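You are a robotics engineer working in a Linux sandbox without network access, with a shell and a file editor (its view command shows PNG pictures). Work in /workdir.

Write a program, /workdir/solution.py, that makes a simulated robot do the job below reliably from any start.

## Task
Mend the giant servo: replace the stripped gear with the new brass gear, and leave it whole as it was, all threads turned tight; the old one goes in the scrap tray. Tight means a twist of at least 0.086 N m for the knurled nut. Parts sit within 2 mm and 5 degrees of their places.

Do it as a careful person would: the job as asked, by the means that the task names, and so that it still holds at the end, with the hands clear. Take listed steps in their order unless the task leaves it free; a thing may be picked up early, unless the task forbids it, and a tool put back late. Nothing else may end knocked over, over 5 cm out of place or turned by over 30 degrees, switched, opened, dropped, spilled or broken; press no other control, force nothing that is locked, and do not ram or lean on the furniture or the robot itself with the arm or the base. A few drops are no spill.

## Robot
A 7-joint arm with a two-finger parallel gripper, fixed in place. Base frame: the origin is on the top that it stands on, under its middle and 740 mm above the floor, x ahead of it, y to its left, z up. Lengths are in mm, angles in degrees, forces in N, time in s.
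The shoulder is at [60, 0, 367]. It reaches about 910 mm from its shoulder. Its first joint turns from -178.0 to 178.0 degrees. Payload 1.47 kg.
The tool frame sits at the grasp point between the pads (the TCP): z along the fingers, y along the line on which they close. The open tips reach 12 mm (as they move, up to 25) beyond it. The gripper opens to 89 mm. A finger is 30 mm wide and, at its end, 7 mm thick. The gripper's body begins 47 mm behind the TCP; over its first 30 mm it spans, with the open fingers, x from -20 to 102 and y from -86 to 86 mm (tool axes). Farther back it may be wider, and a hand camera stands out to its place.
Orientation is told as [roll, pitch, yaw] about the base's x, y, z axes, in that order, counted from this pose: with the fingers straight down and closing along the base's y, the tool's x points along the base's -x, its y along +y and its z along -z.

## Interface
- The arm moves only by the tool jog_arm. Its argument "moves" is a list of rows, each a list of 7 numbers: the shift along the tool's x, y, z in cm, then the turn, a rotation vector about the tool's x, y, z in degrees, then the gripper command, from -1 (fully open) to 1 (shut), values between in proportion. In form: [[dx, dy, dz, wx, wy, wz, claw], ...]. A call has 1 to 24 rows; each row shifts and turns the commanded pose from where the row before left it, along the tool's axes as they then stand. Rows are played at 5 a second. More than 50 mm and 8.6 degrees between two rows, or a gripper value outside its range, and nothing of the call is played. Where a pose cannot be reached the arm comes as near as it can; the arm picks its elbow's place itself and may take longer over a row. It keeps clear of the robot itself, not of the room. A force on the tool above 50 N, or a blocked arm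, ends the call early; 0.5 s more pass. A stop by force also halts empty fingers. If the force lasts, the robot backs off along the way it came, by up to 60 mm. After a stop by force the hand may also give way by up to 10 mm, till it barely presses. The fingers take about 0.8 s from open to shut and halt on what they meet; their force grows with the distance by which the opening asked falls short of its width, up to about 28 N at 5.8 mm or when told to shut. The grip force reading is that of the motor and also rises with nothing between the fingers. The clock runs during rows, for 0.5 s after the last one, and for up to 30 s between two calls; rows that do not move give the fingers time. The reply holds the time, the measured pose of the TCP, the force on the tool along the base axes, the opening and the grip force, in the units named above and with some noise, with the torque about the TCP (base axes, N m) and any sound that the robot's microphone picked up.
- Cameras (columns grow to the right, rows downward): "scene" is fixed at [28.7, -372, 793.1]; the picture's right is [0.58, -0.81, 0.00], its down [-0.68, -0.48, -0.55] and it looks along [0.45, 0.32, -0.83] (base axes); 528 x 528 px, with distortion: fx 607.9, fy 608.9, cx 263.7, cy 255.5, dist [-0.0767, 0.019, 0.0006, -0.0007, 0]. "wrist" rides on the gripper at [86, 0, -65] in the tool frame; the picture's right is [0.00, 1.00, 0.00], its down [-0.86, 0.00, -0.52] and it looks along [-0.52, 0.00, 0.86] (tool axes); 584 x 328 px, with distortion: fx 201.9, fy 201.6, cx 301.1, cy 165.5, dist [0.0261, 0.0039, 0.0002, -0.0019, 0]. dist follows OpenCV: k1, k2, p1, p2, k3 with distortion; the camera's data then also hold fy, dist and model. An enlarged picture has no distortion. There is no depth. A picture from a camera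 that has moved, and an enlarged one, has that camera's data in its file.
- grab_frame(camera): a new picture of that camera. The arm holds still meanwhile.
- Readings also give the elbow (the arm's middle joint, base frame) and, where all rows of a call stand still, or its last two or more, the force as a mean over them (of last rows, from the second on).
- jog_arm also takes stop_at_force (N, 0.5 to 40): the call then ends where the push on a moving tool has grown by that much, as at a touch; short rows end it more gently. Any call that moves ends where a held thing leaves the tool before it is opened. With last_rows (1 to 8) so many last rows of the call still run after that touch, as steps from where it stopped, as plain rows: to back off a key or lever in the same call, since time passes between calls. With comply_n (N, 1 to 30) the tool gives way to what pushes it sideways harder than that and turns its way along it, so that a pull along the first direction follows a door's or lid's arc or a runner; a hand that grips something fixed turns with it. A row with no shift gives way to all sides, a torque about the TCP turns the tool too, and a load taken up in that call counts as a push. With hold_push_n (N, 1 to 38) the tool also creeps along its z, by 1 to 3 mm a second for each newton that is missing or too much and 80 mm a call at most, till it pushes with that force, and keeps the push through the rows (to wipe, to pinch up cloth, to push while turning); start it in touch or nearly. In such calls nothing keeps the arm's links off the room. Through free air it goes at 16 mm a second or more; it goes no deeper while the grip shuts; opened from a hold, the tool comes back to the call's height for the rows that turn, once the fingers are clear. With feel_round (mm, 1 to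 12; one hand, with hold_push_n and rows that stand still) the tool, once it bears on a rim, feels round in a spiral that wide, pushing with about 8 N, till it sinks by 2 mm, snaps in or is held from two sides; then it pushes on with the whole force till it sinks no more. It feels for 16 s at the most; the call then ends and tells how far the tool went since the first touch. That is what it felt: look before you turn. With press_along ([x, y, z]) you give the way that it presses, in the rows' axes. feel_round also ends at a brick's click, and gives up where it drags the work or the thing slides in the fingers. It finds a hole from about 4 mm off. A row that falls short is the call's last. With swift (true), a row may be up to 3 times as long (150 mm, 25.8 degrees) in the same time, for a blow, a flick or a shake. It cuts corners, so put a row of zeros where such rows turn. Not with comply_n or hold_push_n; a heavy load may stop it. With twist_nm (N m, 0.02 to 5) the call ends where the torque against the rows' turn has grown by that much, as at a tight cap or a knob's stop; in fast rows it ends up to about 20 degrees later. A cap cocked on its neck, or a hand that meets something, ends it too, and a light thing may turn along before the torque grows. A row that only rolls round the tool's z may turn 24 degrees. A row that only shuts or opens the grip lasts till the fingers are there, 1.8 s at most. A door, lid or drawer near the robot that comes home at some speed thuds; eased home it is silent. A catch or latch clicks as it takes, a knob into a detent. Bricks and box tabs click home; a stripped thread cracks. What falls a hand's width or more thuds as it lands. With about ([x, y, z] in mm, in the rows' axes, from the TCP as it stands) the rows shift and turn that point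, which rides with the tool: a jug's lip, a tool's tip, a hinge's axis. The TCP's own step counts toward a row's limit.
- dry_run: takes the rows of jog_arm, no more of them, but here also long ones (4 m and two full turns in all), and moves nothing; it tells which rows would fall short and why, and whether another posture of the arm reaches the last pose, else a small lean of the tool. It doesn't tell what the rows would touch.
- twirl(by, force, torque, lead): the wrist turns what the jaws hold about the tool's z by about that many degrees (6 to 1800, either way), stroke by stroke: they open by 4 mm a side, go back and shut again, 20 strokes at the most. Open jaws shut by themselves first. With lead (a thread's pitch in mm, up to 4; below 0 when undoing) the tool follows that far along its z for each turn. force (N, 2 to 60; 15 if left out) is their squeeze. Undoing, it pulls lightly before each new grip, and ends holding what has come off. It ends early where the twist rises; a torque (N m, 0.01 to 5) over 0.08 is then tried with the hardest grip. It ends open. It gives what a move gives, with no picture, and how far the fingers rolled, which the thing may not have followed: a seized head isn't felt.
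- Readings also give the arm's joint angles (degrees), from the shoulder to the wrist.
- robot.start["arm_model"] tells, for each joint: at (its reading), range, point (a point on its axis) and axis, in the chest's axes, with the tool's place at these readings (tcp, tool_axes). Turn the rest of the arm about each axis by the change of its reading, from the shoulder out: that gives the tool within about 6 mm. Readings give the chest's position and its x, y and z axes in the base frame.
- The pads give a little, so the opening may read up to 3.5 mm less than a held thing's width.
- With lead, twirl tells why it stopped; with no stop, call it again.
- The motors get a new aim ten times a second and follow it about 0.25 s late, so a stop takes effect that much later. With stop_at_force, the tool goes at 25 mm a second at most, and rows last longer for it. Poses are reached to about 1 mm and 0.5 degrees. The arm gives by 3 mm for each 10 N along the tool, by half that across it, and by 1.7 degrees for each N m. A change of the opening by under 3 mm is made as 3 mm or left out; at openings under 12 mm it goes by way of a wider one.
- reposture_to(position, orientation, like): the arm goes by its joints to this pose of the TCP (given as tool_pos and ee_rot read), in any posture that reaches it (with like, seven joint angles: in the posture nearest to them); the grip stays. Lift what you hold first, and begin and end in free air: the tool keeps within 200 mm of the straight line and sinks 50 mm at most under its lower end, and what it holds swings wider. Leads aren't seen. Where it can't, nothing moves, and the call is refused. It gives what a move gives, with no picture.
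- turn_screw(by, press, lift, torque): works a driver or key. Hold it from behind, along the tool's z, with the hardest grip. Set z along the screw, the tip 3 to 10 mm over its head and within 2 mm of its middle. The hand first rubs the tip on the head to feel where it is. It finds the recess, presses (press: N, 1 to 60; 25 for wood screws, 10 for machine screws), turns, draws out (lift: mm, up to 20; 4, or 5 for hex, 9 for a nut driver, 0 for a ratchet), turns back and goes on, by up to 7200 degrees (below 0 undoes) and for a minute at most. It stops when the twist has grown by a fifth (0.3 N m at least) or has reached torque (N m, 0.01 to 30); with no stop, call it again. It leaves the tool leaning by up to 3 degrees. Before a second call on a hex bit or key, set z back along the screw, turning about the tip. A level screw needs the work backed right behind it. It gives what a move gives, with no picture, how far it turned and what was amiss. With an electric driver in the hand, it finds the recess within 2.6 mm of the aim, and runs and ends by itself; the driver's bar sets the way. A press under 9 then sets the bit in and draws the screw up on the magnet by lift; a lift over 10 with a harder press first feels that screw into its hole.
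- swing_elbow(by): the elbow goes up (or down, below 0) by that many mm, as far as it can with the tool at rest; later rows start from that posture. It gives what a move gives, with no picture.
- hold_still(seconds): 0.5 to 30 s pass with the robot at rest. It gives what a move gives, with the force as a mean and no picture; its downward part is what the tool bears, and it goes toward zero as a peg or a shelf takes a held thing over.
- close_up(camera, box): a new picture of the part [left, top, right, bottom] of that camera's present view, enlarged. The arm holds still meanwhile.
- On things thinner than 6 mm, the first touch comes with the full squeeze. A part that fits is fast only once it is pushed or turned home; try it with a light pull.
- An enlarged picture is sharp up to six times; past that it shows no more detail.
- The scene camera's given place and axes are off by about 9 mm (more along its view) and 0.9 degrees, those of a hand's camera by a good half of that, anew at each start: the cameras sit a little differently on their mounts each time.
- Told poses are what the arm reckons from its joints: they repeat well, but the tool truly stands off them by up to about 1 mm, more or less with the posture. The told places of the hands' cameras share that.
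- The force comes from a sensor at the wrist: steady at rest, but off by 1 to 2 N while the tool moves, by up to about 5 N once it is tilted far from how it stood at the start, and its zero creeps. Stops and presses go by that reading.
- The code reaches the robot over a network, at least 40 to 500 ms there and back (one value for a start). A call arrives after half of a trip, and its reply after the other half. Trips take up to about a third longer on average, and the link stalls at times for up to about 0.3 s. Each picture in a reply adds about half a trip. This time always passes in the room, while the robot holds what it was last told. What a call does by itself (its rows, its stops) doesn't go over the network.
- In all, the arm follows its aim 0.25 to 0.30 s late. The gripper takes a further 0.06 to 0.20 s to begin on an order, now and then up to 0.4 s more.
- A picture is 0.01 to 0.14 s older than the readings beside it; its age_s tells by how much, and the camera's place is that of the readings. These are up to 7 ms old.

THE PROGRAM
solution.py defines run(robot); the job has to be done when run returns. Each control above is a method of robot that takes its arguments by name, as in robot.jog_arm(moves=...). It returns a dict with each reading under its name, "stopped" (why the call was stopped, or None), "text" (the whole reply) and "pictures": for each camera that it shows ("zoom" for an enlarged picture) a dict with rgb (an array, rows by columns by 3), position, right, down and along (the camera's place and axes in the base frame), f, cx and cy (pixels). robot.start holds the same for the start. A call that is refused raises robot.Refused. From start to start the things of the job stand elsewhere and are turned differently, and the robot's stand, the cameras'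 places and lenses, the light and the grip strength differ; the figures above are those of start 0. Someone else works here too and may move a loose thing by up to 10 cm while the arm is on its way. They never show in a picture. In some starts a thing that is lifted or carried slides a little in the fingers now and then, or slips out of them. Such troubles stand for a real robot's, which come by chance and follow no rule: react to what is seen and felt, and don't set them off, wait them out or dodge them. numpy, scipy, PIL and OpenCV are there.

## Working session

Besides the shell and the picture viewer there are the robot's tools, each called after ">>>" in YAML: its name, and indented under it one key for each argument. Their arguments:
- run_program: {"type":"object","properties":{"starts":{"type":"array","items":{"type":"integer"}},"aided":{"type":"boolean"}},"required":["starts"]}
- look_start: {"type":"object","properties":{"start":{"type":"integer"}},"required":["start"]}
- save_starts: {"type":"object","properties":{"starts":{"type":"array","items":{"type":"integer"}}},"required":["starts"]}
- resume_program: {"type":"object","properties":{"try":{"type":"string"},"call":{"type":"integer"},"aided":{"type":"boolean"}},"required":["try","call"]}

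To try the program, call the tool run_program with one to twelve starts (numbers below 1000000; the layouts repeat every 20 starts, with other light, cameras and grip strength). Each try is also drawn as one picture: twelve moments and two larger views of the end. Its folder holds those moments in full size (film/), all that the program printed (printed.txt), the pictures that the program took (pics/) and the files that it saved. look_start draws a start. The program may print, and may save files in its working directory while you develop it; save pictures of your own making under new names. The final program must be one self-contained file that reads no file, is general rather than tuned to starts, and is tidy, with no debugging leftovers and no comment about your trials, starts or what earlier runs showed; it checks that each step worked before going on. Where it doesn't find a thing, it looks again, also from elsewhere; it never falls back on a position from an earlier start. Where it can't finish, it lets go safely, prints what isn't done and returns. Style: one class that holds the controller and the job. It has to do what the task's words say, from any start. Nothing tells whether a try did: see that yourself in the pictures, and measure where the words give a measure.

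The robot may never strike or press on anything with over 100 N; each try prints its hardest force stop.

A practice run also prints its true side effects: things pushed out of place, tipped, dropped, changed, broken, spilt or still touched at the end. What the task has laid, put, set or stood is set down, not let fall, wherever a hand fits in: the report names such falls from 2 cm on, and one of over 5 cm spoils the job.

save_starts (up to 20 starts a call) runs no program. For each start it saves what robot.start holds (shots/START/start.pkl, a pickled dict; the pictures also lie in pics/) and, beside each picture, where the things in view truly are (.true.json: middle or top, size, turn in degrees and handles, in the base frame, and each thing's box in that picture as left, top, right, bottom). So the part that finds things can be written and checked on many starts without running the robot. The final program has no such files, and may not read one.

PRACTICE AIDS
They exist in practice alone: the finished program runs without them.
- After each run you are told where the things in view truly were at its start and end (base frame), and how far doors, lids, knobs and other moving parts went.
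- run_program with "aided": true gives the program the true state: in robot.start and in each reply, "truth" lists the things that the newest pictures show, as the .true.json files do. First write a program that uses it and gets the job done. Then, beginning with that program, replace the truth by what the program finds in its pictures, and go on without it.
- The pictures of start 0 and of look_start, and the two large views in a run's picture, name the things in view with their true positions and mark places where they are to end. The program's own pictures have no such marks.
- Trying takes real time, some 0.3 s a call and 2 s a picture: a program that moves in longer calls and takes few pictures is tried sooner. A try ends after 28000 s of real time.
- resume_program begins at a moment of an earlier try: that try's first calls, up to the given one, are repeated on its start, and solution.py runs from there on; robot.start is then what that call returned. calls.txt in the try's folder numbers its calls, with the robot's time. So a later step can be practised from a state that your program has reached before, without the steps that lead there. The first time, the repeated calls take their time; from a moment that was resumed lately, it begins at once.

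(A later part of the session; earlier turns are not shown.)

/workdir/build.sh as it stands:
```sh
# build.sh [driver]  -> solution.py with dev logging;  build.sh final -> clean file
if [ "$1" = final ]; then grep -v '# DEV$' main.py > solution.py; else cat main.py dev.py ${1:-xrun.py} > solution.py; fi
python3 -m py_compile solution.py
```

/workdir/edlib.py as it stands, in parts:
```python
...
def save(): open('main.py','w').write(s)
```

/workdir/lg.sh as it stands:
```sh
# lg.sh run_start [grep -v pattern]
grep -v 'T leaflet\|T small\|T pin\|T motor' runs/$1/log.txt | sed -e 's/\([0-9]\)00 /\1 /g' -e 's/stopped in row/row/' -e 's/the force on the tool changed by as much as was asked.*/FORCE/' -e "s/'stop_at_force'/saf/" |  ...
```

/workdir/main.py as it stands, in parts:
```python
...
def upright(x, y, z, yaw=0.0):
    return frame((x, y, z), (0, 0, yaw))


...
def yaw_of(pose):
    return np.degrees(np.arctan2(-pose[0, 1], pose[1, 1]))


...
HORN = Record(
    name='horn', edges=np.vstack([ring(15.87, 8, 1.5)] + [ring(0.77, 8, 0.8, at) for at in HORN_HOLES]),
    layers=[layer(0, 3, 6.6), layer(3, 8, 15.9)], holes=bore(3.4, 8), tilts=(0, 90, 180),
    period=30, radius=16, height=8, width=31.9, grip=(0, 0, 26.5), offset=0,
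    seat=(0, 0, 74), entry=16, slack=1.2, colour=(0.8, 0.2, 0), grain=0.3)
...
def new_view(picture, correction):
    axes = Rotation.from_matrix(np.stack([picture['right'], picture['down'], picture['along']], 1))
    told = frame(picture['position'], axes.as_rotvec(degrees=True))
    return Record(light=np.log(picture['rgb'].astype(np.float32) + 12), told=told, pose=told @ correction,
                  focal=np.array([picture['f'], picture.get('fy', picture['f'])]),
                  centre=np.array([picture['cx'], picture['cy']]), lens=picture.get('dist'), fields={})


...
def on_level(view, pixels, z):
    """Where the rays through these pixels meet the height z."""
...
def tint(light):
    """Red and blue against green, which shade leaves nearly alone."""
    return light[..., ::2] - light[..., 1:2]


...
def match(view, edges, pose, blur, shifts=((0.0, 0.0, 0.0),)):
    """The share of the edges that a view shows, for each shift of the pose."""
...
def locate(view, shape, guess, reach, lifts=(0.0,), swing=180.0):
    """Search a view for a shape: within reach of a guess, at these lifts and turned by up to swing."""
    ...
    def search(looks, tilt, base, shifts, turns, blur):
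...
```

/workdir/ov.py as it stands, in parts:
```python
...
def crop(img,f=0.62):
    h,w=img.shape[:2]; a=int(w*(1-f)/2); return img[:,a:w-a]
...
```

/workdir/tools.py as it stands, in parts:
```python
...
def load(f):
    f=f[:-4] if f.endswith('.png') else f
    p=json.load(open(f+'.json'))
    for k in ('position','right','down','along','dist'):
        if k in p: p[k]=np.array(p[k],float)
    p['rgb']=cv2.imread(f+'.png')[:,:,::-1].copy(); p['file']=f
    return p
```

```bash
cd /workdir && cat > falls.py <<'E'
import re,glob,sys,numpy as np
for f in sorted(glob.glob('runs/*/log.txt')):
    if f[5:8] not in ('025','026','029','032','033','034','035','038','040','044') and int(f[5:8])<45: continue
    L=open(f).read().split('\n'); servo=None; T={}
    done='mended' in open(f[:-7]+'printed.txt').read()
    for i,l in enumerate(L):
        m=re.match(r'servo \[(\S+) (\S+) \S+ \| (\S+)',l)
        if m: servo=np.array(list(map(float,m.groups())))
        m=re.match(r'\s+T (.*?) (\[.*\]) (\S+) (\S+)',l)
        if m: T[m.group(1)]=(eval(m.group(2)),m.group(4))
        if 'SETBACK' in l and 'slipped' in l and servo is not None:
            name=l[12:l.index(' slipped')]; name={'horn':'round servo horn'}.get(name,name)
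            t=T.get(name)
            for x in L[i:i+14]:
                if x.startswith('==='): break
                m=re.match(r'\s+T (.*?) (\[.*\]) (\S+) (\S+)',x)
                if m and m.group(1)==name: t=(eval(m.group(2)),m.group(4))
            calls=[x for x in L[max(0,i-14):i] if x.startswith('    #') and ' jog ' in x]
            p=np.array(eval(re.search(r'\[[^\]]*\]',calls[-1]).group(0)))
            a=np.radians(servo[2]); R=np.array([[np.cos(a),np.sin(a)],[-np.sin(a),np.cos(a)]])
            print(f[5:-8].ljust(13),name[:8].ljust(8),'hand',np.round(R@(p[:2]-servo[:2])),'end',np.round(R@(np.array(t[0][:2])-servo[:2])),'z',t[0][2],'tilt',t[1],'ok' if done else 'FAIL')
E
python3 falls.py
```

```text
025_start32   stripped hand [-26. 201.] end [-12. 144.] z 8.0 tilt 0 FAIL
029_start61   gear cov hand [-97. 107.] end [-128.  108.] z 14.0 tilt 0 ok
029_start61   stripped hand [-21. 203.] end [-9. 70.] z 9.0 tilt 33 ok
032_start72   brass ge hand [ -4. -31.] end [ 19. -31.] z 15.0 tilt 33 ok
032_start72   brass ge hand [-140.  -86.] end [-139.  -34.] z 8.0 tilt 180 ok
032_start73   knurled  hand [-108.  119.] end [-111.  122.] z 6.0 tilt 0 ok
033_start86   gear cov hand [ -91. -102.] end [ 107. -341.] z -726.0 tilt 0 FAIL
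033_start97   knurled  hand [99. 96.] end [100.  96.] z 6.0 tilt 0 ok
033_start97   knurled  hand [53. 60.] end [59. 67.] z 6.0 tilt 0 ok
033_start98   stripped hand [-27. 198.] end [ -9. 101.] z 10.0 tilt 90 ok
034_start24   gear cov hand [156. 133.] end [107.  86.] z 14.0 tilt 0 ok
034_start25   knurled  hand [123. 107.] end [121. 108.] z 6.0 tilt 0 ok
034_start25   knurled  hand [21. 19.] end [68. 57.] z 6.0 tilt 0 ok
034_start26   knurled  hand [-204.  109.] end [-197.  108.] z 6.0 tilt 0 ok
034_start26   brass ge hand [ -0. -37.] end [ -49. -102.] z 8.0 tilt 133 ok
034_start96   stripped hand [-13. 149.] end [ 1. 83.] z 8.0 tilt 0 ok
035_start26   knurled  hand [-69.  46.] end [-84.  80.] z 6.0 tilt 180 ok
035_start26   knurled  hand [-157.  150.] end [-262.  157.] z 7.0 tilt 47 ok
035_start28   knurled  hand [0. 1.] end [-191.  -76.] z -734.0 tilt 180 FAIL
035_start31   knurled  hand [-104.  104.] end [-86.  88.] z 6.0 tilt 0 ok
038_start54   round se hand [-132.  120.] end [-139.  127.] z 4.0 tilt 0 ok
038_start54   knurled  hand [-44.  35.] end [-58.  45.] z 6.0 tilt 0 ok
038_start73   knurled  hand [-142.   73.] end [-118.   61.] z 6.0 tilt 0 ok
038_start73   knurled  hand [-155.   80.] end [-142.   73.] z 6.0 tilt 0 ok
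040_start107  knurled  hand [42. 36.] end [91. 62.] z 6.0 tilt 180 ok
040_start107  knurled  hand [61. 47.] end [28. 46.] z 8.0 tilt 153 ok
044_start112  brass ge hand [-14. -37.] end [-19. -58.] z 8.0 tilt 0 ok
044_start114  knurled  hand [-43.  33.] end [-154.  255.] z 7.0 tilt 90 FAIL
```

```bash
cd /workdir && cp main.py main_v9.py && bash build.sh final && awk 'length>120 {print FILENAME": "FNR": "length}' solution.py; grep -n "note(\|DEV\|truth\|open(" solution.py; sed -n '/def plan_grasp/,/def approach/p' solution.py
```

```text
solution.py: 1027: 126
    def plan_grasp(self, part, pose, view):
        """The hand's pose and opening with the most room round a loose part.

        A part that has fallen over is taken across its axis, so that leaning the hand can stand it up.
        One close to the robot is taken with the hand leaning away from it.
        """
        solid, middle, axis = apply(pose, hull(part)), apply(pose, waist(part)), pose[:3, 2]
        silhouette = cv2.convexHull(project(view, middle + 1.2 * (solid - middle)).astype(np.int32))
        cv2.fillConvexPoly(self.bare(view), silhouette, 1)
        heading = np.degrees(np.arctan2(pose[1, 0], pose[0, 0]))
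        if tilt_of(pose) < 5:
            usual = heading + self.work_yaw() - yaw_of(self.home(part))
            period = 360 if part is HORN else part.period or 1
            lean, centred, depth = 0, self.off_centre(part), part.grip[2] - waist(part)[2]
        else:
            usual, period = heading + 90, 1
            lean, centred, depth = (LEANS[0], 11, 19.5) if part is HORN and axis[2] < -0.9 else (0, -8, 19.5)
        failed = [yaw for at, yaw in self.blocked if norm(at - middle) < 6]
        turns, inward = np.arange(0, 360, 90 if part is COVER else 6), SHOULDER - middle[:2]
        if norm(inward) < ROOM + 50 * bool(failed):
            lean, centred, depth = np.clip((norm(inward) - ROOM) / 3 - 16, LEANS[0], -16), 8, 19.5
            turns = np.degrees(np.arctan2(inward[1], inward[0])) - usual + spread(24, 6)
        offsets, options = np.array([-11, -8, -4, 0, 4, 8, 11]), []
        for turn in turns:
            yaw = usual + turn
            hand = hand_at(*middle, yaw, lean) @ frame((0, 0, -depth))
            gap = 2 * abs(apply(inv(hand), solid)[:, 1]).max() + 12
            shifts = -np.outer(offsets, hand[:3, 0])
            tips = (apply(hand, [(-15, 0, FINGER_REACH), (15, 0, FINGER_REACH)]) + shifts[:, None])[..., 2].min(1)
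            shifts[:, 2] += np.maximum(0, max(solid[:, 2].min(), self.level_at(*middle[:2])) + 1.8 - tips)
            toward, askew, _ = axis @ hand_at(0, 0, 0, yaw)[:3, :3]
            costs = (self.crowding(part, hand, shifts, gap, [view]) + abs(offsets - centred) / 12
                     + 2 * np.sqrt(abs(askew)) + 1.3 * (toward < -0.1) + 1.5 * (part is COVER) * abs(np.sin(np.radians(turn)))
                     + abs(wrap(yaw - yaw_of(self.tool))) / 900 + abs(wrap(turn, period)) / 300
                     + sum(abs(wrap(yaw - other, 180)) < 25 for other in failed))
            options.append((costs.min(), frame(shifts[costs.argmin()]) @ hand, gap))
        _, hand, gap = min(options, key=lambda option: option[0])
        return hand, gap

    def approach(self, part, pose):
```

>>> run_program:
  starts: [124,125,126,127,128,129,130,131,132,133,134,135]

```text
start 124: the program ran to its end; ended at 731 s after 450 calls; force stops 0; side effects: none; picture: runs/045_start124/film.png
truly, at the start (base frame, mm): brass gear middle [234.0, -74.0, 8.0], turned 33.0 degrees; round servo horn middle [414.0, -2.0, 78.0], turned 0.0 degrees; gear cover middle [430.0, -2.0, 60.0], turned 0.0 degrees; knurled nut middle [414.0, -2.0, 87.0], turned 0.0 degrees; scrap tray top [430.0, 198.0, 4.0], turned 0.0 degrees; leaflet middle [431.0, 370.0, 133.0], turned 1.0 degrees; scrap tray middle [430.0, 198.0, 13.0], turned 0.0 degrees; small battery light middle [730.0, 18.0, 50.0], turned 98.0 degrees; pin board middle [220.0, 8.0, 9.0], turned 0.0 degrees
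truly, at the end (base frame, mm): round servo horn middle [414.0, -2.0, 78.0], turned -1.0 degrees; gear cover middle [430.0, -2.0, 60.0], turned 0.0 degrees; knurled nut middle [414.0, -2.0, 87.0], turned -153.0 degrees; stripped gear middle [428.0, 190.0, 12.0], turned -90.0 degrees; scrap tray top [430.0, 198.0, 4.0], turned 0.0 degrees; scrap tray middle [430.0, 198.0, 13.0], turned 0.0 degrees; leaflet middle [431.0, 370.0, 133.0], turned 1.0 degrees; pin board middle [220.0, 8.0, 9.0], turned 0.0 degrees; small battery light middle [730.0, 18.0, 50.0], turned 98.0 degrees
Setback: the knurled nut slipped out of the fingers.
Setback: the knurled nut slipped out of the fingers.
The servo is mended.

start 125: the program ran to its end; ended at 689 s after 398 calls; force stops 0; side effects: none; picture: runs/045_start125/film.png
truly, at the start (base frame, mm): brass gear middle [495.0, -21.0, 8.0], turned -89.0 degrees; round servo horn middle [414.0, -102.0, 78.0], turned 0.0 degrees; gear cover middle [430.0, -102.0, 60.0], turned 0.0 degrees; knurled nut middle [414.0, -102.0, 87.0], turned 0.0 degrees; scrap tray top [430.0, 98.0, 4.0], turned 0.0 degrees; pin board middle [220.0, -92.0, 9.0], turned 0.0 degrees
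truly, at the end (base frame, mm): round servo horn middle [414.0, -102.0, 78.0], turned 0.0 degrees; gear cover middle [430.0, -102.0, 60.0], turned 0.0 degrees; knurled nut middle [414.0, -102.0, 87.0], turned 173.0 degrees; stripped gear middle [428.0, 90.0, 12.0], turned -90.0 degrees; scrap tray top [430.0, 98.0, 4.0], turned 0.0 degrees; scrap tray middle [430.0, 98.0, 13.0], turned 0.0 degrees; leaflet middle [417.0, 261.0, 133.0], turned -1.0 degrees; pin board middle [220.0, -92.0, 9.0], turned 0.0 degrees; small battery light middle [730.0, -82.0, 50.0], turned 98.0 degrees
The servo is mended.

start 126: the program ran to its end; ended at 594 s after 396 calls; force stops 0; side effects: none; picture: runs/045_start126/film.png
truly, at the start (base frame, mm): brass gear middle [569.0, -91.0, 8.0], turned -110.0 degrees; round servo horn middle [614.0, 48.0, 78.0], turned 0.0 degrees; gear cover middle [630.0, 48.0, 60.0], turned 0.0 degrees; knurled nut middle [614.0, 48.0, 87.0], turned 0.0 degrees; scrap tray top [630.0, 248.0, 4.0], turned 0.0 degrees; leaflet middle [603.0, 414.0, 133.0], turned 2.0 degrees
truly, at the end (base frame, mm): round servo horn middle [614.0, 48.0, 78.0], turned 0.0 degrees; gear cover middle [630.0, 48.0, 60.0], turned 0.0 degrees; knurled nut middle [614.0, 48.0, 87.0], turned 71.0 degrees; stripped gear middle [632.0, 240.0, 12.0], turned -105.0 degrees; scrap tray top [630.0, 248.0, 4.0], turned 0.0 degrees; scrap tray middle [630.0, 248.0, 13.0], turned 0.0 degrees; leaflet middle [603.0, 414.0, 133.0], turned 2.0 degrees; pin board middle [420.0, 58.0, 9.0], turned 0.0 degrees; small battery light middle [930.0, 68.0, 50.0], turned 98.0 degrees
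The servo is mended.

start 127: the program ran to its end; ended at 725 s after 453 calls; force stops 0; side effects: none; picture: runs/045_start127/film.png
truly, at the start (base frame, mm): brass gear middle [556.0, 78.0, 8.0], turned -132.0 degrees; round servo horn middle [414.0, -52.0, 78.0], turned 0.0 degrees; gear cover middle [430.0, -52.0, 60.0], turned 0.0 degrees; knurled nut middle [414.0, -52.0, 87.0], turned 0.0 degrees; scrap tray top [430.0, 148.0, 4.0], turned 0.0 degrees; leaflet middle [422.0, 319.0, 133.0], turned 3.0 degrees; scrap tray middle [430.0, 148.0, 13.0], turned 0.0 degrees
truly, at the end (base frame, mm): round servo horn middle [414.0, -52.0, 78.0], turned -1.0 degrees; gear cover middle [430.0, -52.0, 60.0], turned 0.0 degrees; knurled nut middle [414.0, -52.0, 87.0], turned -176.0 degrees; stripped gear middle [435.0, 138.0, 12.0], turned 176.0 degrees; scrap tray top [430.0, 148.0, 4.0], turned 0.0 degrees; scrap tray middle [430.0, 148.0, 13.0], turned 0.0 degrees; leaflet middle [422.0, 319.0, 133.0], turned 3.0 degrees; pin board middle [220.0, -42.0, 9.0], turned 0.0 degrees; small battery light middle [730.0, -32.0, 50.0], turned 98.0 degrees
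Setback: the stripped gear slipped out of the fingers.
Setback: the output gear is not where it was seen.
The servo is mended.

start 128: the program ran to its end; ended at 660 s after 400 calls; force stops 0; side effects: none; picture: runs/045_start128/film.png
truly, at the start (base frame, mm): brass gear middle [267.0, -202.0, 16.0], turned 47.0 degrees; round servo horn middle [464.0, -152.0, 78.0], turned 0.0 degrees; gear cover middle [480.0, -152.0, 60.0], turned 0.0 degrees; knurled nut middle [464.0, -152.0, 87.0], turned 0.0 degrees; scrap tray top [385.0, -59.0, 4.0], turned -177.0 degrees; pin board middle [242.0, -185.0, 9.0], turned 3.0 degrees; scrap tray middle [385.0, -59.0, 13.0], turned -177.0 degrees; leaflet middle [443.0, 150.0, 133.0], turned -9.0 degrees
truly, at the end (base frame, mm): round servo horn middle [464.0, -152.0, 78.0], turned -1.0 degrees; gear cover middle [480.0, -152.0, 60.0], turned 0.0 degrees; knurled nut middle [464.0, -152.0, 87.0], turned -19.0 degrees; stripped gear middle [380.0, -68.0, 12.0], turned -120.0 degrees; scrap tray top [385.0, -59.0, 4.0], turned -177.0 degrees; scrap tray middle [385.0, -59.0, 13.0], turned -177.0 degrees; leaflet middle [443.0, 150.0, 133.0], turned -9.0 degrees; pin board middle [242.0, -185.0, 9.0], turned 3.0 degrees; small battery light middle [780.0, -132.0, 50.0], turned 98.0 degrees
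The servo is mended.

start 129: the program ran to its end; ended at 647 s after 398 calls; force stops 0; side effects: none; picture: runs/045_start129/film.png
truly, at the start (base frame, mm): brass gear middle [475.0, -26.0, 8.0], turned 154.0 degrees; round servo horn middle [414.0, -152.0, 78.0], turned 0.0 degrees; gear cover middle [430.0, -152.0, 60.0], turned 0.0 degrees; knurled nut middle [414.0, -152.0, 87.0], turned 0.0 degrees; scrap tray top [430.0, 48.0, 4.0], turned 0.0 degrees; scrap tray middle [430.0, 48.0, 13.0], turned 0.0 degrees; leaflet middle [418.0, 221.0, 133.0], turned -3.0 degrees; small battery light middle [730.0, -132.0, 50.0], turned 98.0 degrees; pin board middle [220.0, -142.0, 9.0], turned 0.0 degrees
truly, at the end (base frame, mm): round servo horn middle [414.0, -152.0, 78.0], turned 15.0 degrees; gear cover middle [430.0, -152.0, 60.0], turned 0.0 degrees; knurled nut middle [414.0, -152.0, 87.0], turned 86.0 degrees; stripped gear middle [425.0, 40.0, 12.0], turned -105.0 degrees; scrap tray top [430.0, 48.0, 4.0], turned 0.0 degrees; scrap tray middle [430.0, 48.0, 13.0], turned 0.0 degrees; leaflet middle [418.0, 221.0, 133.0], turned -3.0 degrees; pin board middle [220.0, -142.0, 9.0], turned 0.0 degrees; small battery light middle [730.0, -132.0, 50.0], turned 98.0 degrees
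The servo is mended.

start 130: the program ran to its end; ended at 646 s after 412 calls; force stops 0; side effects: none; picture: runs/045_start130/film.png
truly, at the start (base frame, mm): brass gear middle [357.0, -148.0, 8.0], turned -98.0 degrees; round servo horn middle [514.0, -52.0, 78.0], turned 0.0 degrees; gear cover middle [530.0, -52.0, 60.0], turned 0.0 degrees; knurled nut middle [514.0, -52.0, 87.0], turned 0.0 degrees; scrap tray top [530.0, 148.0, 4.0], turned 0.0 degrees; pin board middle [320.0, -42.0, 9.0], turned 0.0 degrees
truly, at the end (base frame, mm): round servo horn middle [514.0, -52.0, 78.0], turned 0.0 degrees; gear cover middle [530.0, -52.0, 60.0], turned 0.0 degrees; knurled nut middle [514.0, -52.0, 87.0], turned -82.0 degrees; stripped gear middle [528.0, 141.0, 12.0], turned -90.0 degrees; scrap tray top [530.0, 148.0, 4.0], turned 0.0 degrees; scrap tray middle [530.0, 148.0, 13.0], turned 0.0 degrees; leaflet middle [531.0, 320.0, 133.0], turned 3.0 degrees; pin board middle [320.0, -42.0, 9.0], turned 0.0 degrees; small battery light middle [830.0, -32.0, 50.0], turned 98.0 degrees
The servo is mended.

start 131: the program ran to its end; ended at 708 s after 399 calls; force stops 0; side effects: none; picture: runs/045_start131/film.png
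truly, at the start (base frame, mm): brass gear middle [456.0, -125.0, 8.0], turned 158.0 degrees; round servo horn middle [414.0, -52.0, 78.0], turned 0.0 degrees; gear cover middle [430.0, -52.0, 60.0], turned 0.0 degrees; knurled nut middle [414.0, -52.0, 87.0], turned 0.0 degrees; scrap tray top [430.0, 148.0, 4.0], turned 0.0 degrees; scrap tray middle [430.0, 148.0, 13.0], turned 0.0 degrees; small battery light middle [730.0, -32.0, 50.0], turned 98.0 degrees; pin board middle [220.0, -42.0, 9.0], turned 0.0 degrees
truly, at the end (base frame, mm): round servo horn middle [414.0, -52.0, 78.0], turned 0.0 degrees; gear cover middle [430.0, -52.0, 60.0], turned 0.0 degrees; knurled nut middle [414.0, -52.0, 87.0], turned -12.0 degrees; stripped gear middle [425.0, 138.0, 12.0], turned -105.0 degrees; scrap tray top [430.0, 148.0, 4.0], turned 0.0 degrees; scrap tray middle [430.0, 148.0, 13.0], turned 0.0 degrees; leaflet middle [455.0, 333.0, 133.0], turned -1.0 degrees; pin board middle [220.0, -42.0, 9.0], turned 0.0 degrees; small battery light middle [730.0, -32.0, 50.0], turned 98.0 degrees
Setback: the knurled nut could not be gripped.
The servo is mended.

start 132: the program ran to its end; ended at 836 s after 483 calls; force stops 0; side effects: none; picture: runs/045_start132/film.png
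truly, at the start (base frame, mm): brass gear middle [424.0, -286.0, 8.0], turned -145.0 degrees; round servo horn middle [464.0, -202.0, 78.0], turned 0.0 degrees; gear cover middle [480.0, -202.0, 60.0], turned 0.0 degrees; knurled nut middle [464.0, -202.0, 87.0], turned 0.0 degrees; scrap tray top [480.0, -2.0, 4.0], turned 0.0 degrees; pin board middle [270.0, -192.0, 9.0], turned 0.0 degrees; scrap tray middle [480.0, -2.0, 13.0], turned 0.0 degrees
truly, at the end (base frame, mm): round servo horn middle [464.0, -202.0, 78.0], turned 0.0 degrees; gear cover middle [480.0, -202.0, 60.0], turned 0.0 degrees; knurled nut middle [464.0, -202.0, 87.0], turned 113.0 degrees; stripped gear middle [478.0, -9.0, 12.0], turned -90.0 degrees; scrap tray top [480.0, -2.0, 4.0], turned 0.0 degrees; scrap tray middle [480.0, -2.0, 13.0], turned 0.0 degrees; leaflet middle [511.0, 167.0, 133.0], turned 3.0 degrees; pin board middle [270.0, -192.0, 9.0], turned 0.0 degrees; small battery light middle [780.0, -182.0, 50.0], turned 98.0 degrees
Setback: the knurled nut slipped out of the fingers.
Setback: the knurled nut slipped out of the fingers.
Setback: the knurled nut could not be gripped.
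The servo is mended.

start 133: the program ran to its end; ended at 766 s after 423 calls; force stops 0; side effects: none; picture: runs/045_start133/film.png
truly, at the start (base frame, mm): brass gear middle [-45.0, -590.0, 8.0], turned 96.0 degrees; round servo horn middle [48.0, -614.0, 78.0], turned -90.0 degrees; gear cover middle [48.0, -630.0, 60.0], turned -90.0 degrees; knurled nut middle [48.0, -614.0, 87.0], turned -90.0 degrees; scrap tray top [248.0, -630.0, 4.0], turned -90.0 degrees; leaflet middle [412.0, -622.0, 133.0], turned -87.0 degrees
truly, at the end (base frame, mm): round servo horn middle [47.0, -614.0, 78.0], turned -89.0 degrees; gear cover middle [48.0, -630.0, 60.0], turned -90.0 degrees; knurled nut middle [48.0, -614.0, 87.0], turned 175.0 degrees; stripped gear middle [240.0, -628.0, 12.0], turned -179.0 degrees; scrap tray top [248.0, -630.0, 4.0], turned -90.0 degrees; scrap tray middle [248.0, -630.0, 13.0], turned -90.0 degrees; leaflet middle [412.0, -622.0, 133.0], turned -87.0 degrees; pin board middle [58.0, -420.0, 9.0], turned -90.0 degrees; small battery light middle [68.0, -930.0, 50.0], turned 8.0 degrees
Setback: the horn is not where it was seen.
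The servo is mended.

start 134: the program ran to its end; ended at 747 s after 414 calls; force stops 0; side effects: none; picture: runs/045_start134/film.png
truly, at the start (base frame, mm): brass gear middle [319.0, -353.0, 8.0], turned 177.0 degrees; round servo horn middle [468.0, -400.0, 78.0], turned -45.0 degrees; gear cover middle [480.0, -411.0, 60.0], turned -45.0 degrees; knurled nut middle [468.0, -400.0, 87.0], turned -45.0 degrees; scrap tray top [621.0, -270.0, 4.0], turned -45.0 degrees; leaflet middle [677.0, -103.0, 133.0], turned -45.0 degrees; pin board middle [338.0, -256.0, 9.0], turned -45.0 degrees; scrap tray middle [621.0, -270.0, 13.0], turned -45.0 degrees
truly, at the end (base frame, mm): round servo horn middle [468.0, -401.0, 78.0], turned -45.0 degrees; gear cover middle [480.0, -411.0, 60.0], turned -45.0 degrees; knurled nut middle [468.0, -400.0, 87.0], turned 69.0 degrees; stripped gear middle [612.0, -274.0, 12.0], turned -150.0 degrees; scrap tray top [621.0, -270.0, 4.0], turned -45.0 degrees; scrap tray middle [621.0, -270.0, 13.0], turned -45.0 degrees; leaflet middle [677.0, -103.0, 133.0], turned -45.0 degrees; pin board middle [338.0, -256.0, 9.0], turned -45.0 degrees; small battery light middle [706.0, -609.0, 50.0], turned 53.0 degrees
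The servo is mended.

start 135: the program ran to its end; ended at 697 s after 397 calls; force stops 0; side effects: none; picture: runs/045_start135/film.png
truly, at the start (base frame, mm): brass gear middle [394.0, -144.0, 8.0], turned -145.0 degrees; round servo horn middle [414.0, -52.0, 78.0], turned 0.0 degrees; gear cover middle [430.0, -52.0, 60.0], turned 0.0 degrees; knurled nut middle [414.0, -52.0, 87.0], turned 0.0 degrees; scrap tray top [430.0, 148.0, 4.0], turned 0.0 degrees; leaflet middle [462.0, 319.0, 133.0], turned 1.0 degrees; scrap tray middle [430.0, 148.0, 13.0], turned 0.0 degrees; small battery light middle [730.0, -32.0, 50.0], turned 98.0 degrees
truly, at the end (base frame, mm): round servo horn middle [414.0, -52.0, 78.0], turned 0.0 degrees; gear cover middle [430.0, -52.0, 60.0], turned 0.0 degrees; knurled nut middle [414.0, -52.0, 87.0], turned 21.0 degrees; stripped gear middle [427.0, 141.0, 12.0], turned -90.0 degrees; scrap tray top [430.0, 148.0, 4.0], turned 0.0 degrees; scrap tray middle [430.0, 148.0, 13.0], turned 0.0 degrees; leaflet middle [462.0, 319.0, 133.0], turned 1.0 degrees; pin board middle [220.0, -42.0, 9.0], turned 0.0 degrees; small battery light middle [730.0, -32.0, 50.0], turned 98.0 degrees
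The servo is mended.
```

```bash
cd /workdir && cat > yawtrack.py <<'E'
import json,sys,glob,numpy as np,cv2
from PIL import Image
g={}; exec(open('/workdir/main.py').read(),g)
globals().update({k:v for k,v in g.items() if not k.startswith('__')})
run=sys.argv[1]; x,y=map(float,sys.argv[2].split(','))
fs=sorted(glob.glob(f'runs/{run}/pics/*_zoom.json'), key=lambda f:int(f.split('/')[-1].split('_')[0]))
for f in fs[:8]+fs[-24:]:
    d=json.load(open(f)); d['rgb']=np.array(Image.open(f[:-4]+'png').convert('RGB'))
    v=new_view(d,np.eye(4))
    red=(tint(v.light)[...,0]>0.55)&(tint(v.light)[...,1]>-0.35)
    if red.mean()<0.02: print(f[-13:],'-'); continue
    c=np.argwhere(red).mean(0)[::-1]
    best=max((locate(v,HORN,upright(*on_level(v,c,z+8)[:2],z),7) for z in (0,6,-6,74,68,80,108,102,114)),key=lambda e:e[1])
    print(f[-13:],np.round(best[0][:3,3]),round(yaw_of(best[0]),1),round(best[1],2))
E
python3 yawtrack.py 045_start129 414,-152; bash lg.sh 040_start111 200 | grep -B22 "^SETBACK" | grep -v "close_up\|grab_frame" | cut -c1-200
```

```text
010_zoom.json [ 423. -156.   80.] 0.2 0.62
011_zoom.json -
022_zoom.json [ 406. -150.   80.] 0.2 0.59
023_zoom.json [ 406. -150.   80.] 0.1 0.59
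027_zoom.json [ 406. -151.   80.] 0.3 0.45
030_zoom.json [ 418. -146.   80.] 0.4 0.46
034_zoom.json [ 413. -161.   80.] 0.4 0.47
037_zoom.json [ 406. -151.   80.] 0.3 0.47
276_zoom.json -
279_zoom.json -
283_zoom.json -
289_zoom.json -
291_zoom.json -
292_zoom.json -
306_zoom.json -
319_zoom.json [ 542. -184.    6.] -14.7 0.73
322_zoom.json [ 546. -179.    6.] -14.8 0.74
326_zoom.json [ 530. -176.    6.] -14.8 0.52
333_zoom.json [ 529. -176.  114.] -14.9 0.26
335_zoom.json -
336_zoom.json [ 405. -151.  114.] 0.6 0.43
351_zoom.json [ 405. -150.   80.] -14.5 0.48
354_zoom.json -
356_zoom.json -
360_zoom.json -
366_zoom.json -
368_zoom.json -
369_zoom.json [ 386. -144.   80.] -13.6 0.09
439_zoom.json [ 416. -145.   80.] -14.5 0.5
442_zoom.json -
444_zoom.json -
445_zoom.json -
    #308 514.2 jog 11  [335.0, 67.1, 135.4] [0.0, 0.1, 91.2] F [0.4, -0.2, 0.0] Tz 0.010 gap 26.9 0.1 J7 82.8 E 658.0   
examine knurled nut [333.41 65.28 7.00 | -134.3 t0.0] 0.911 lie [333.38 66.23 5.00 | -0.0 t0.0] 0.787
colour 0.621
    #310 518.1 jog 11  [334.5, 64.8, 135.1] [0.3, 0.1, 1.0] F [0.8, -0.5, 0.0] Tz 0.010 gap 26.9 0.2 J7 160.5 E 642.8   
stood [333.32, 68.16, 0.84] 0 2
=== pick knurled nut
stands
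costs [[46.0, 76.0, 106.0, 136.0, 166.0, -164.0, -134.0, -104.0, -74.0, -44.0, -14.0, 16.0], [0.1, 2.3, 0.5, 0.9, 2.8, 0.3, 0.4, 0.2, 0.3, 0.4, 0.1, 0.0]]
plan [333.32 68.16 0.00 | -134.3 t0.0] hand [333.32 68.16 28.00 | 3.7 t180.0] middle in hand [-0.0, -0.0, 21.0] gap 27.179 cost 0.003
    #313 519.5 jog 1  [334.2, 67.5, 135.2] [-0.1, 0.3, 3.9] F [0.7, -0.3, 0.4] Tz 0.010 gap 26.9 0.0 J7 159.1 E 642.9   
    #314 521.7 jog 18 {saf: 6} [333.6, 68.4, 100.5] [0.2, -0.3, 3.9] F [0.3, -0.1, 0.1] Tz 0.010 gap 26.9 0.0 J7 173.8 E 659.0   SHORT
near [333.92 68.12 0.00 | -134.3 t0.0] 1.055
    #316 522.7 jog 14 {saf: 4} [333.8, 68.2, 100.5] [0.2, -0.3, 3.9] F [0.6, -0.4, 0.3] Tz 0.010 gap 26.9 0.1 J7 173.7 E 659.0   SHORT
    #317 528.1 jog 24 {saf: 4} [333.8, 68.2, 100.5] [0.2, -0.3, 3.9] F [0.5, -0.3, 0.1] Tz 0.010 gap 26.9 0.0 J7 173.7 E 659.0   
    #318 529.0 jog 1 {saf: 4} [333.8, 68.2, 100.5] [0.2, -0.3, 3.9] F [0.3, -0.5, 0.4] Tz 0.010 gap 26.9 0.1 J7 173.7 E 659.0   
    #319 530.2 jog 1  [333.8, 68.3, 100.5] [0.2, -0.3, 3.9] F [0.53, -0.34, 0.22] Tz 0.010 gap 0.0 22.2 J7 173.7 E 659.0   
    #320 531.4 jog 1  [333.8, 68.3, 100.5] [0.2, -0.3, 3.9] F [0.59, -0.34, 0.3] Tz 0.010 gap 26.9 0.0 J7 173.7 E 659.0   
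    #321 532.5 jog 2  [334.2, 68.3, 135.1] [0.0, -0.2, 3.8] F [0.4, -0.2, 0.2] Tz 0.010 gap 26.9 0.0 J7 162.9 E 649.9   
SETBACK the knurled nut could not be gripped
```

```bash
cd /workdir && python3 - <<'E'
import json,numpy as np
for n in (326,333,335,336,351):
    d=json.load(open(f'runs/045_start129/pics/{n}_zoom.json')); w=d
    print(n, np.round(d['position']), np.round(d['right'],3), round(np.degrees(np.arctan2(-d['right'][0],d['right'][1])),1))
E
python3 - <<'E'
from PIL import Image
ims=[Image.open(f'/workdir/runs/045_start129/pics/{n}_zoom.png').convert('RGB') for n in (326,333,336,351)]
w,h=ims[0].size; o=Image.new('RGB',(2*w,2*h))
for i,m in enumerate(ims): o.paste(m,((i%2)*w,(i//2)*h))
o.save('/workdir/crop.png')
E
sed -n 330,352p runs/045_start129/calls.txt | tr '\n' ';'
```

```text
326 [ 621. -155.  111.] [ 0.254 -0.967 -0.001] -165.3
333 [ 621. -154.  200.] [ 0.261 -0.965 -0.001] -164.9
335 [ 498. -152.  200.] [ 0.008 -1.     0.001] -179.6
336 [ 499. -152.  200.] [ 0.008 -1.     0.001] -179.5
351 [ 498. -154.  188.] [-0.014 -1.     0.001] 179.2
330 530.2 s jog_arm;331 531.3 s hold_still;332 532.2 s jog_arm;333 533.3 s hold_still;334 535.0 s jog_arm;335 537.5 s jog_arm;336 538.5 s jog_arm;337 541.8 s jog_arm;338 542.6 s jog_arm;339 543.8 s jog_arm;340 548.7 s jog_arm;341 549.9 s jog_arm;342 553.2 s jog_arm;343 554.0 s jog_arm;344 555.3 s jog_arm;345 559.7 s jog_arm;346 561.0 s jog_arm;347 564.2 s jog_arm;348 565.0 s jog_arm;349 566.3 s jog_arm;350 570.7 s jog_arm;351 572.7 s jog_arm;352 575.9 s jog_arm;
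```

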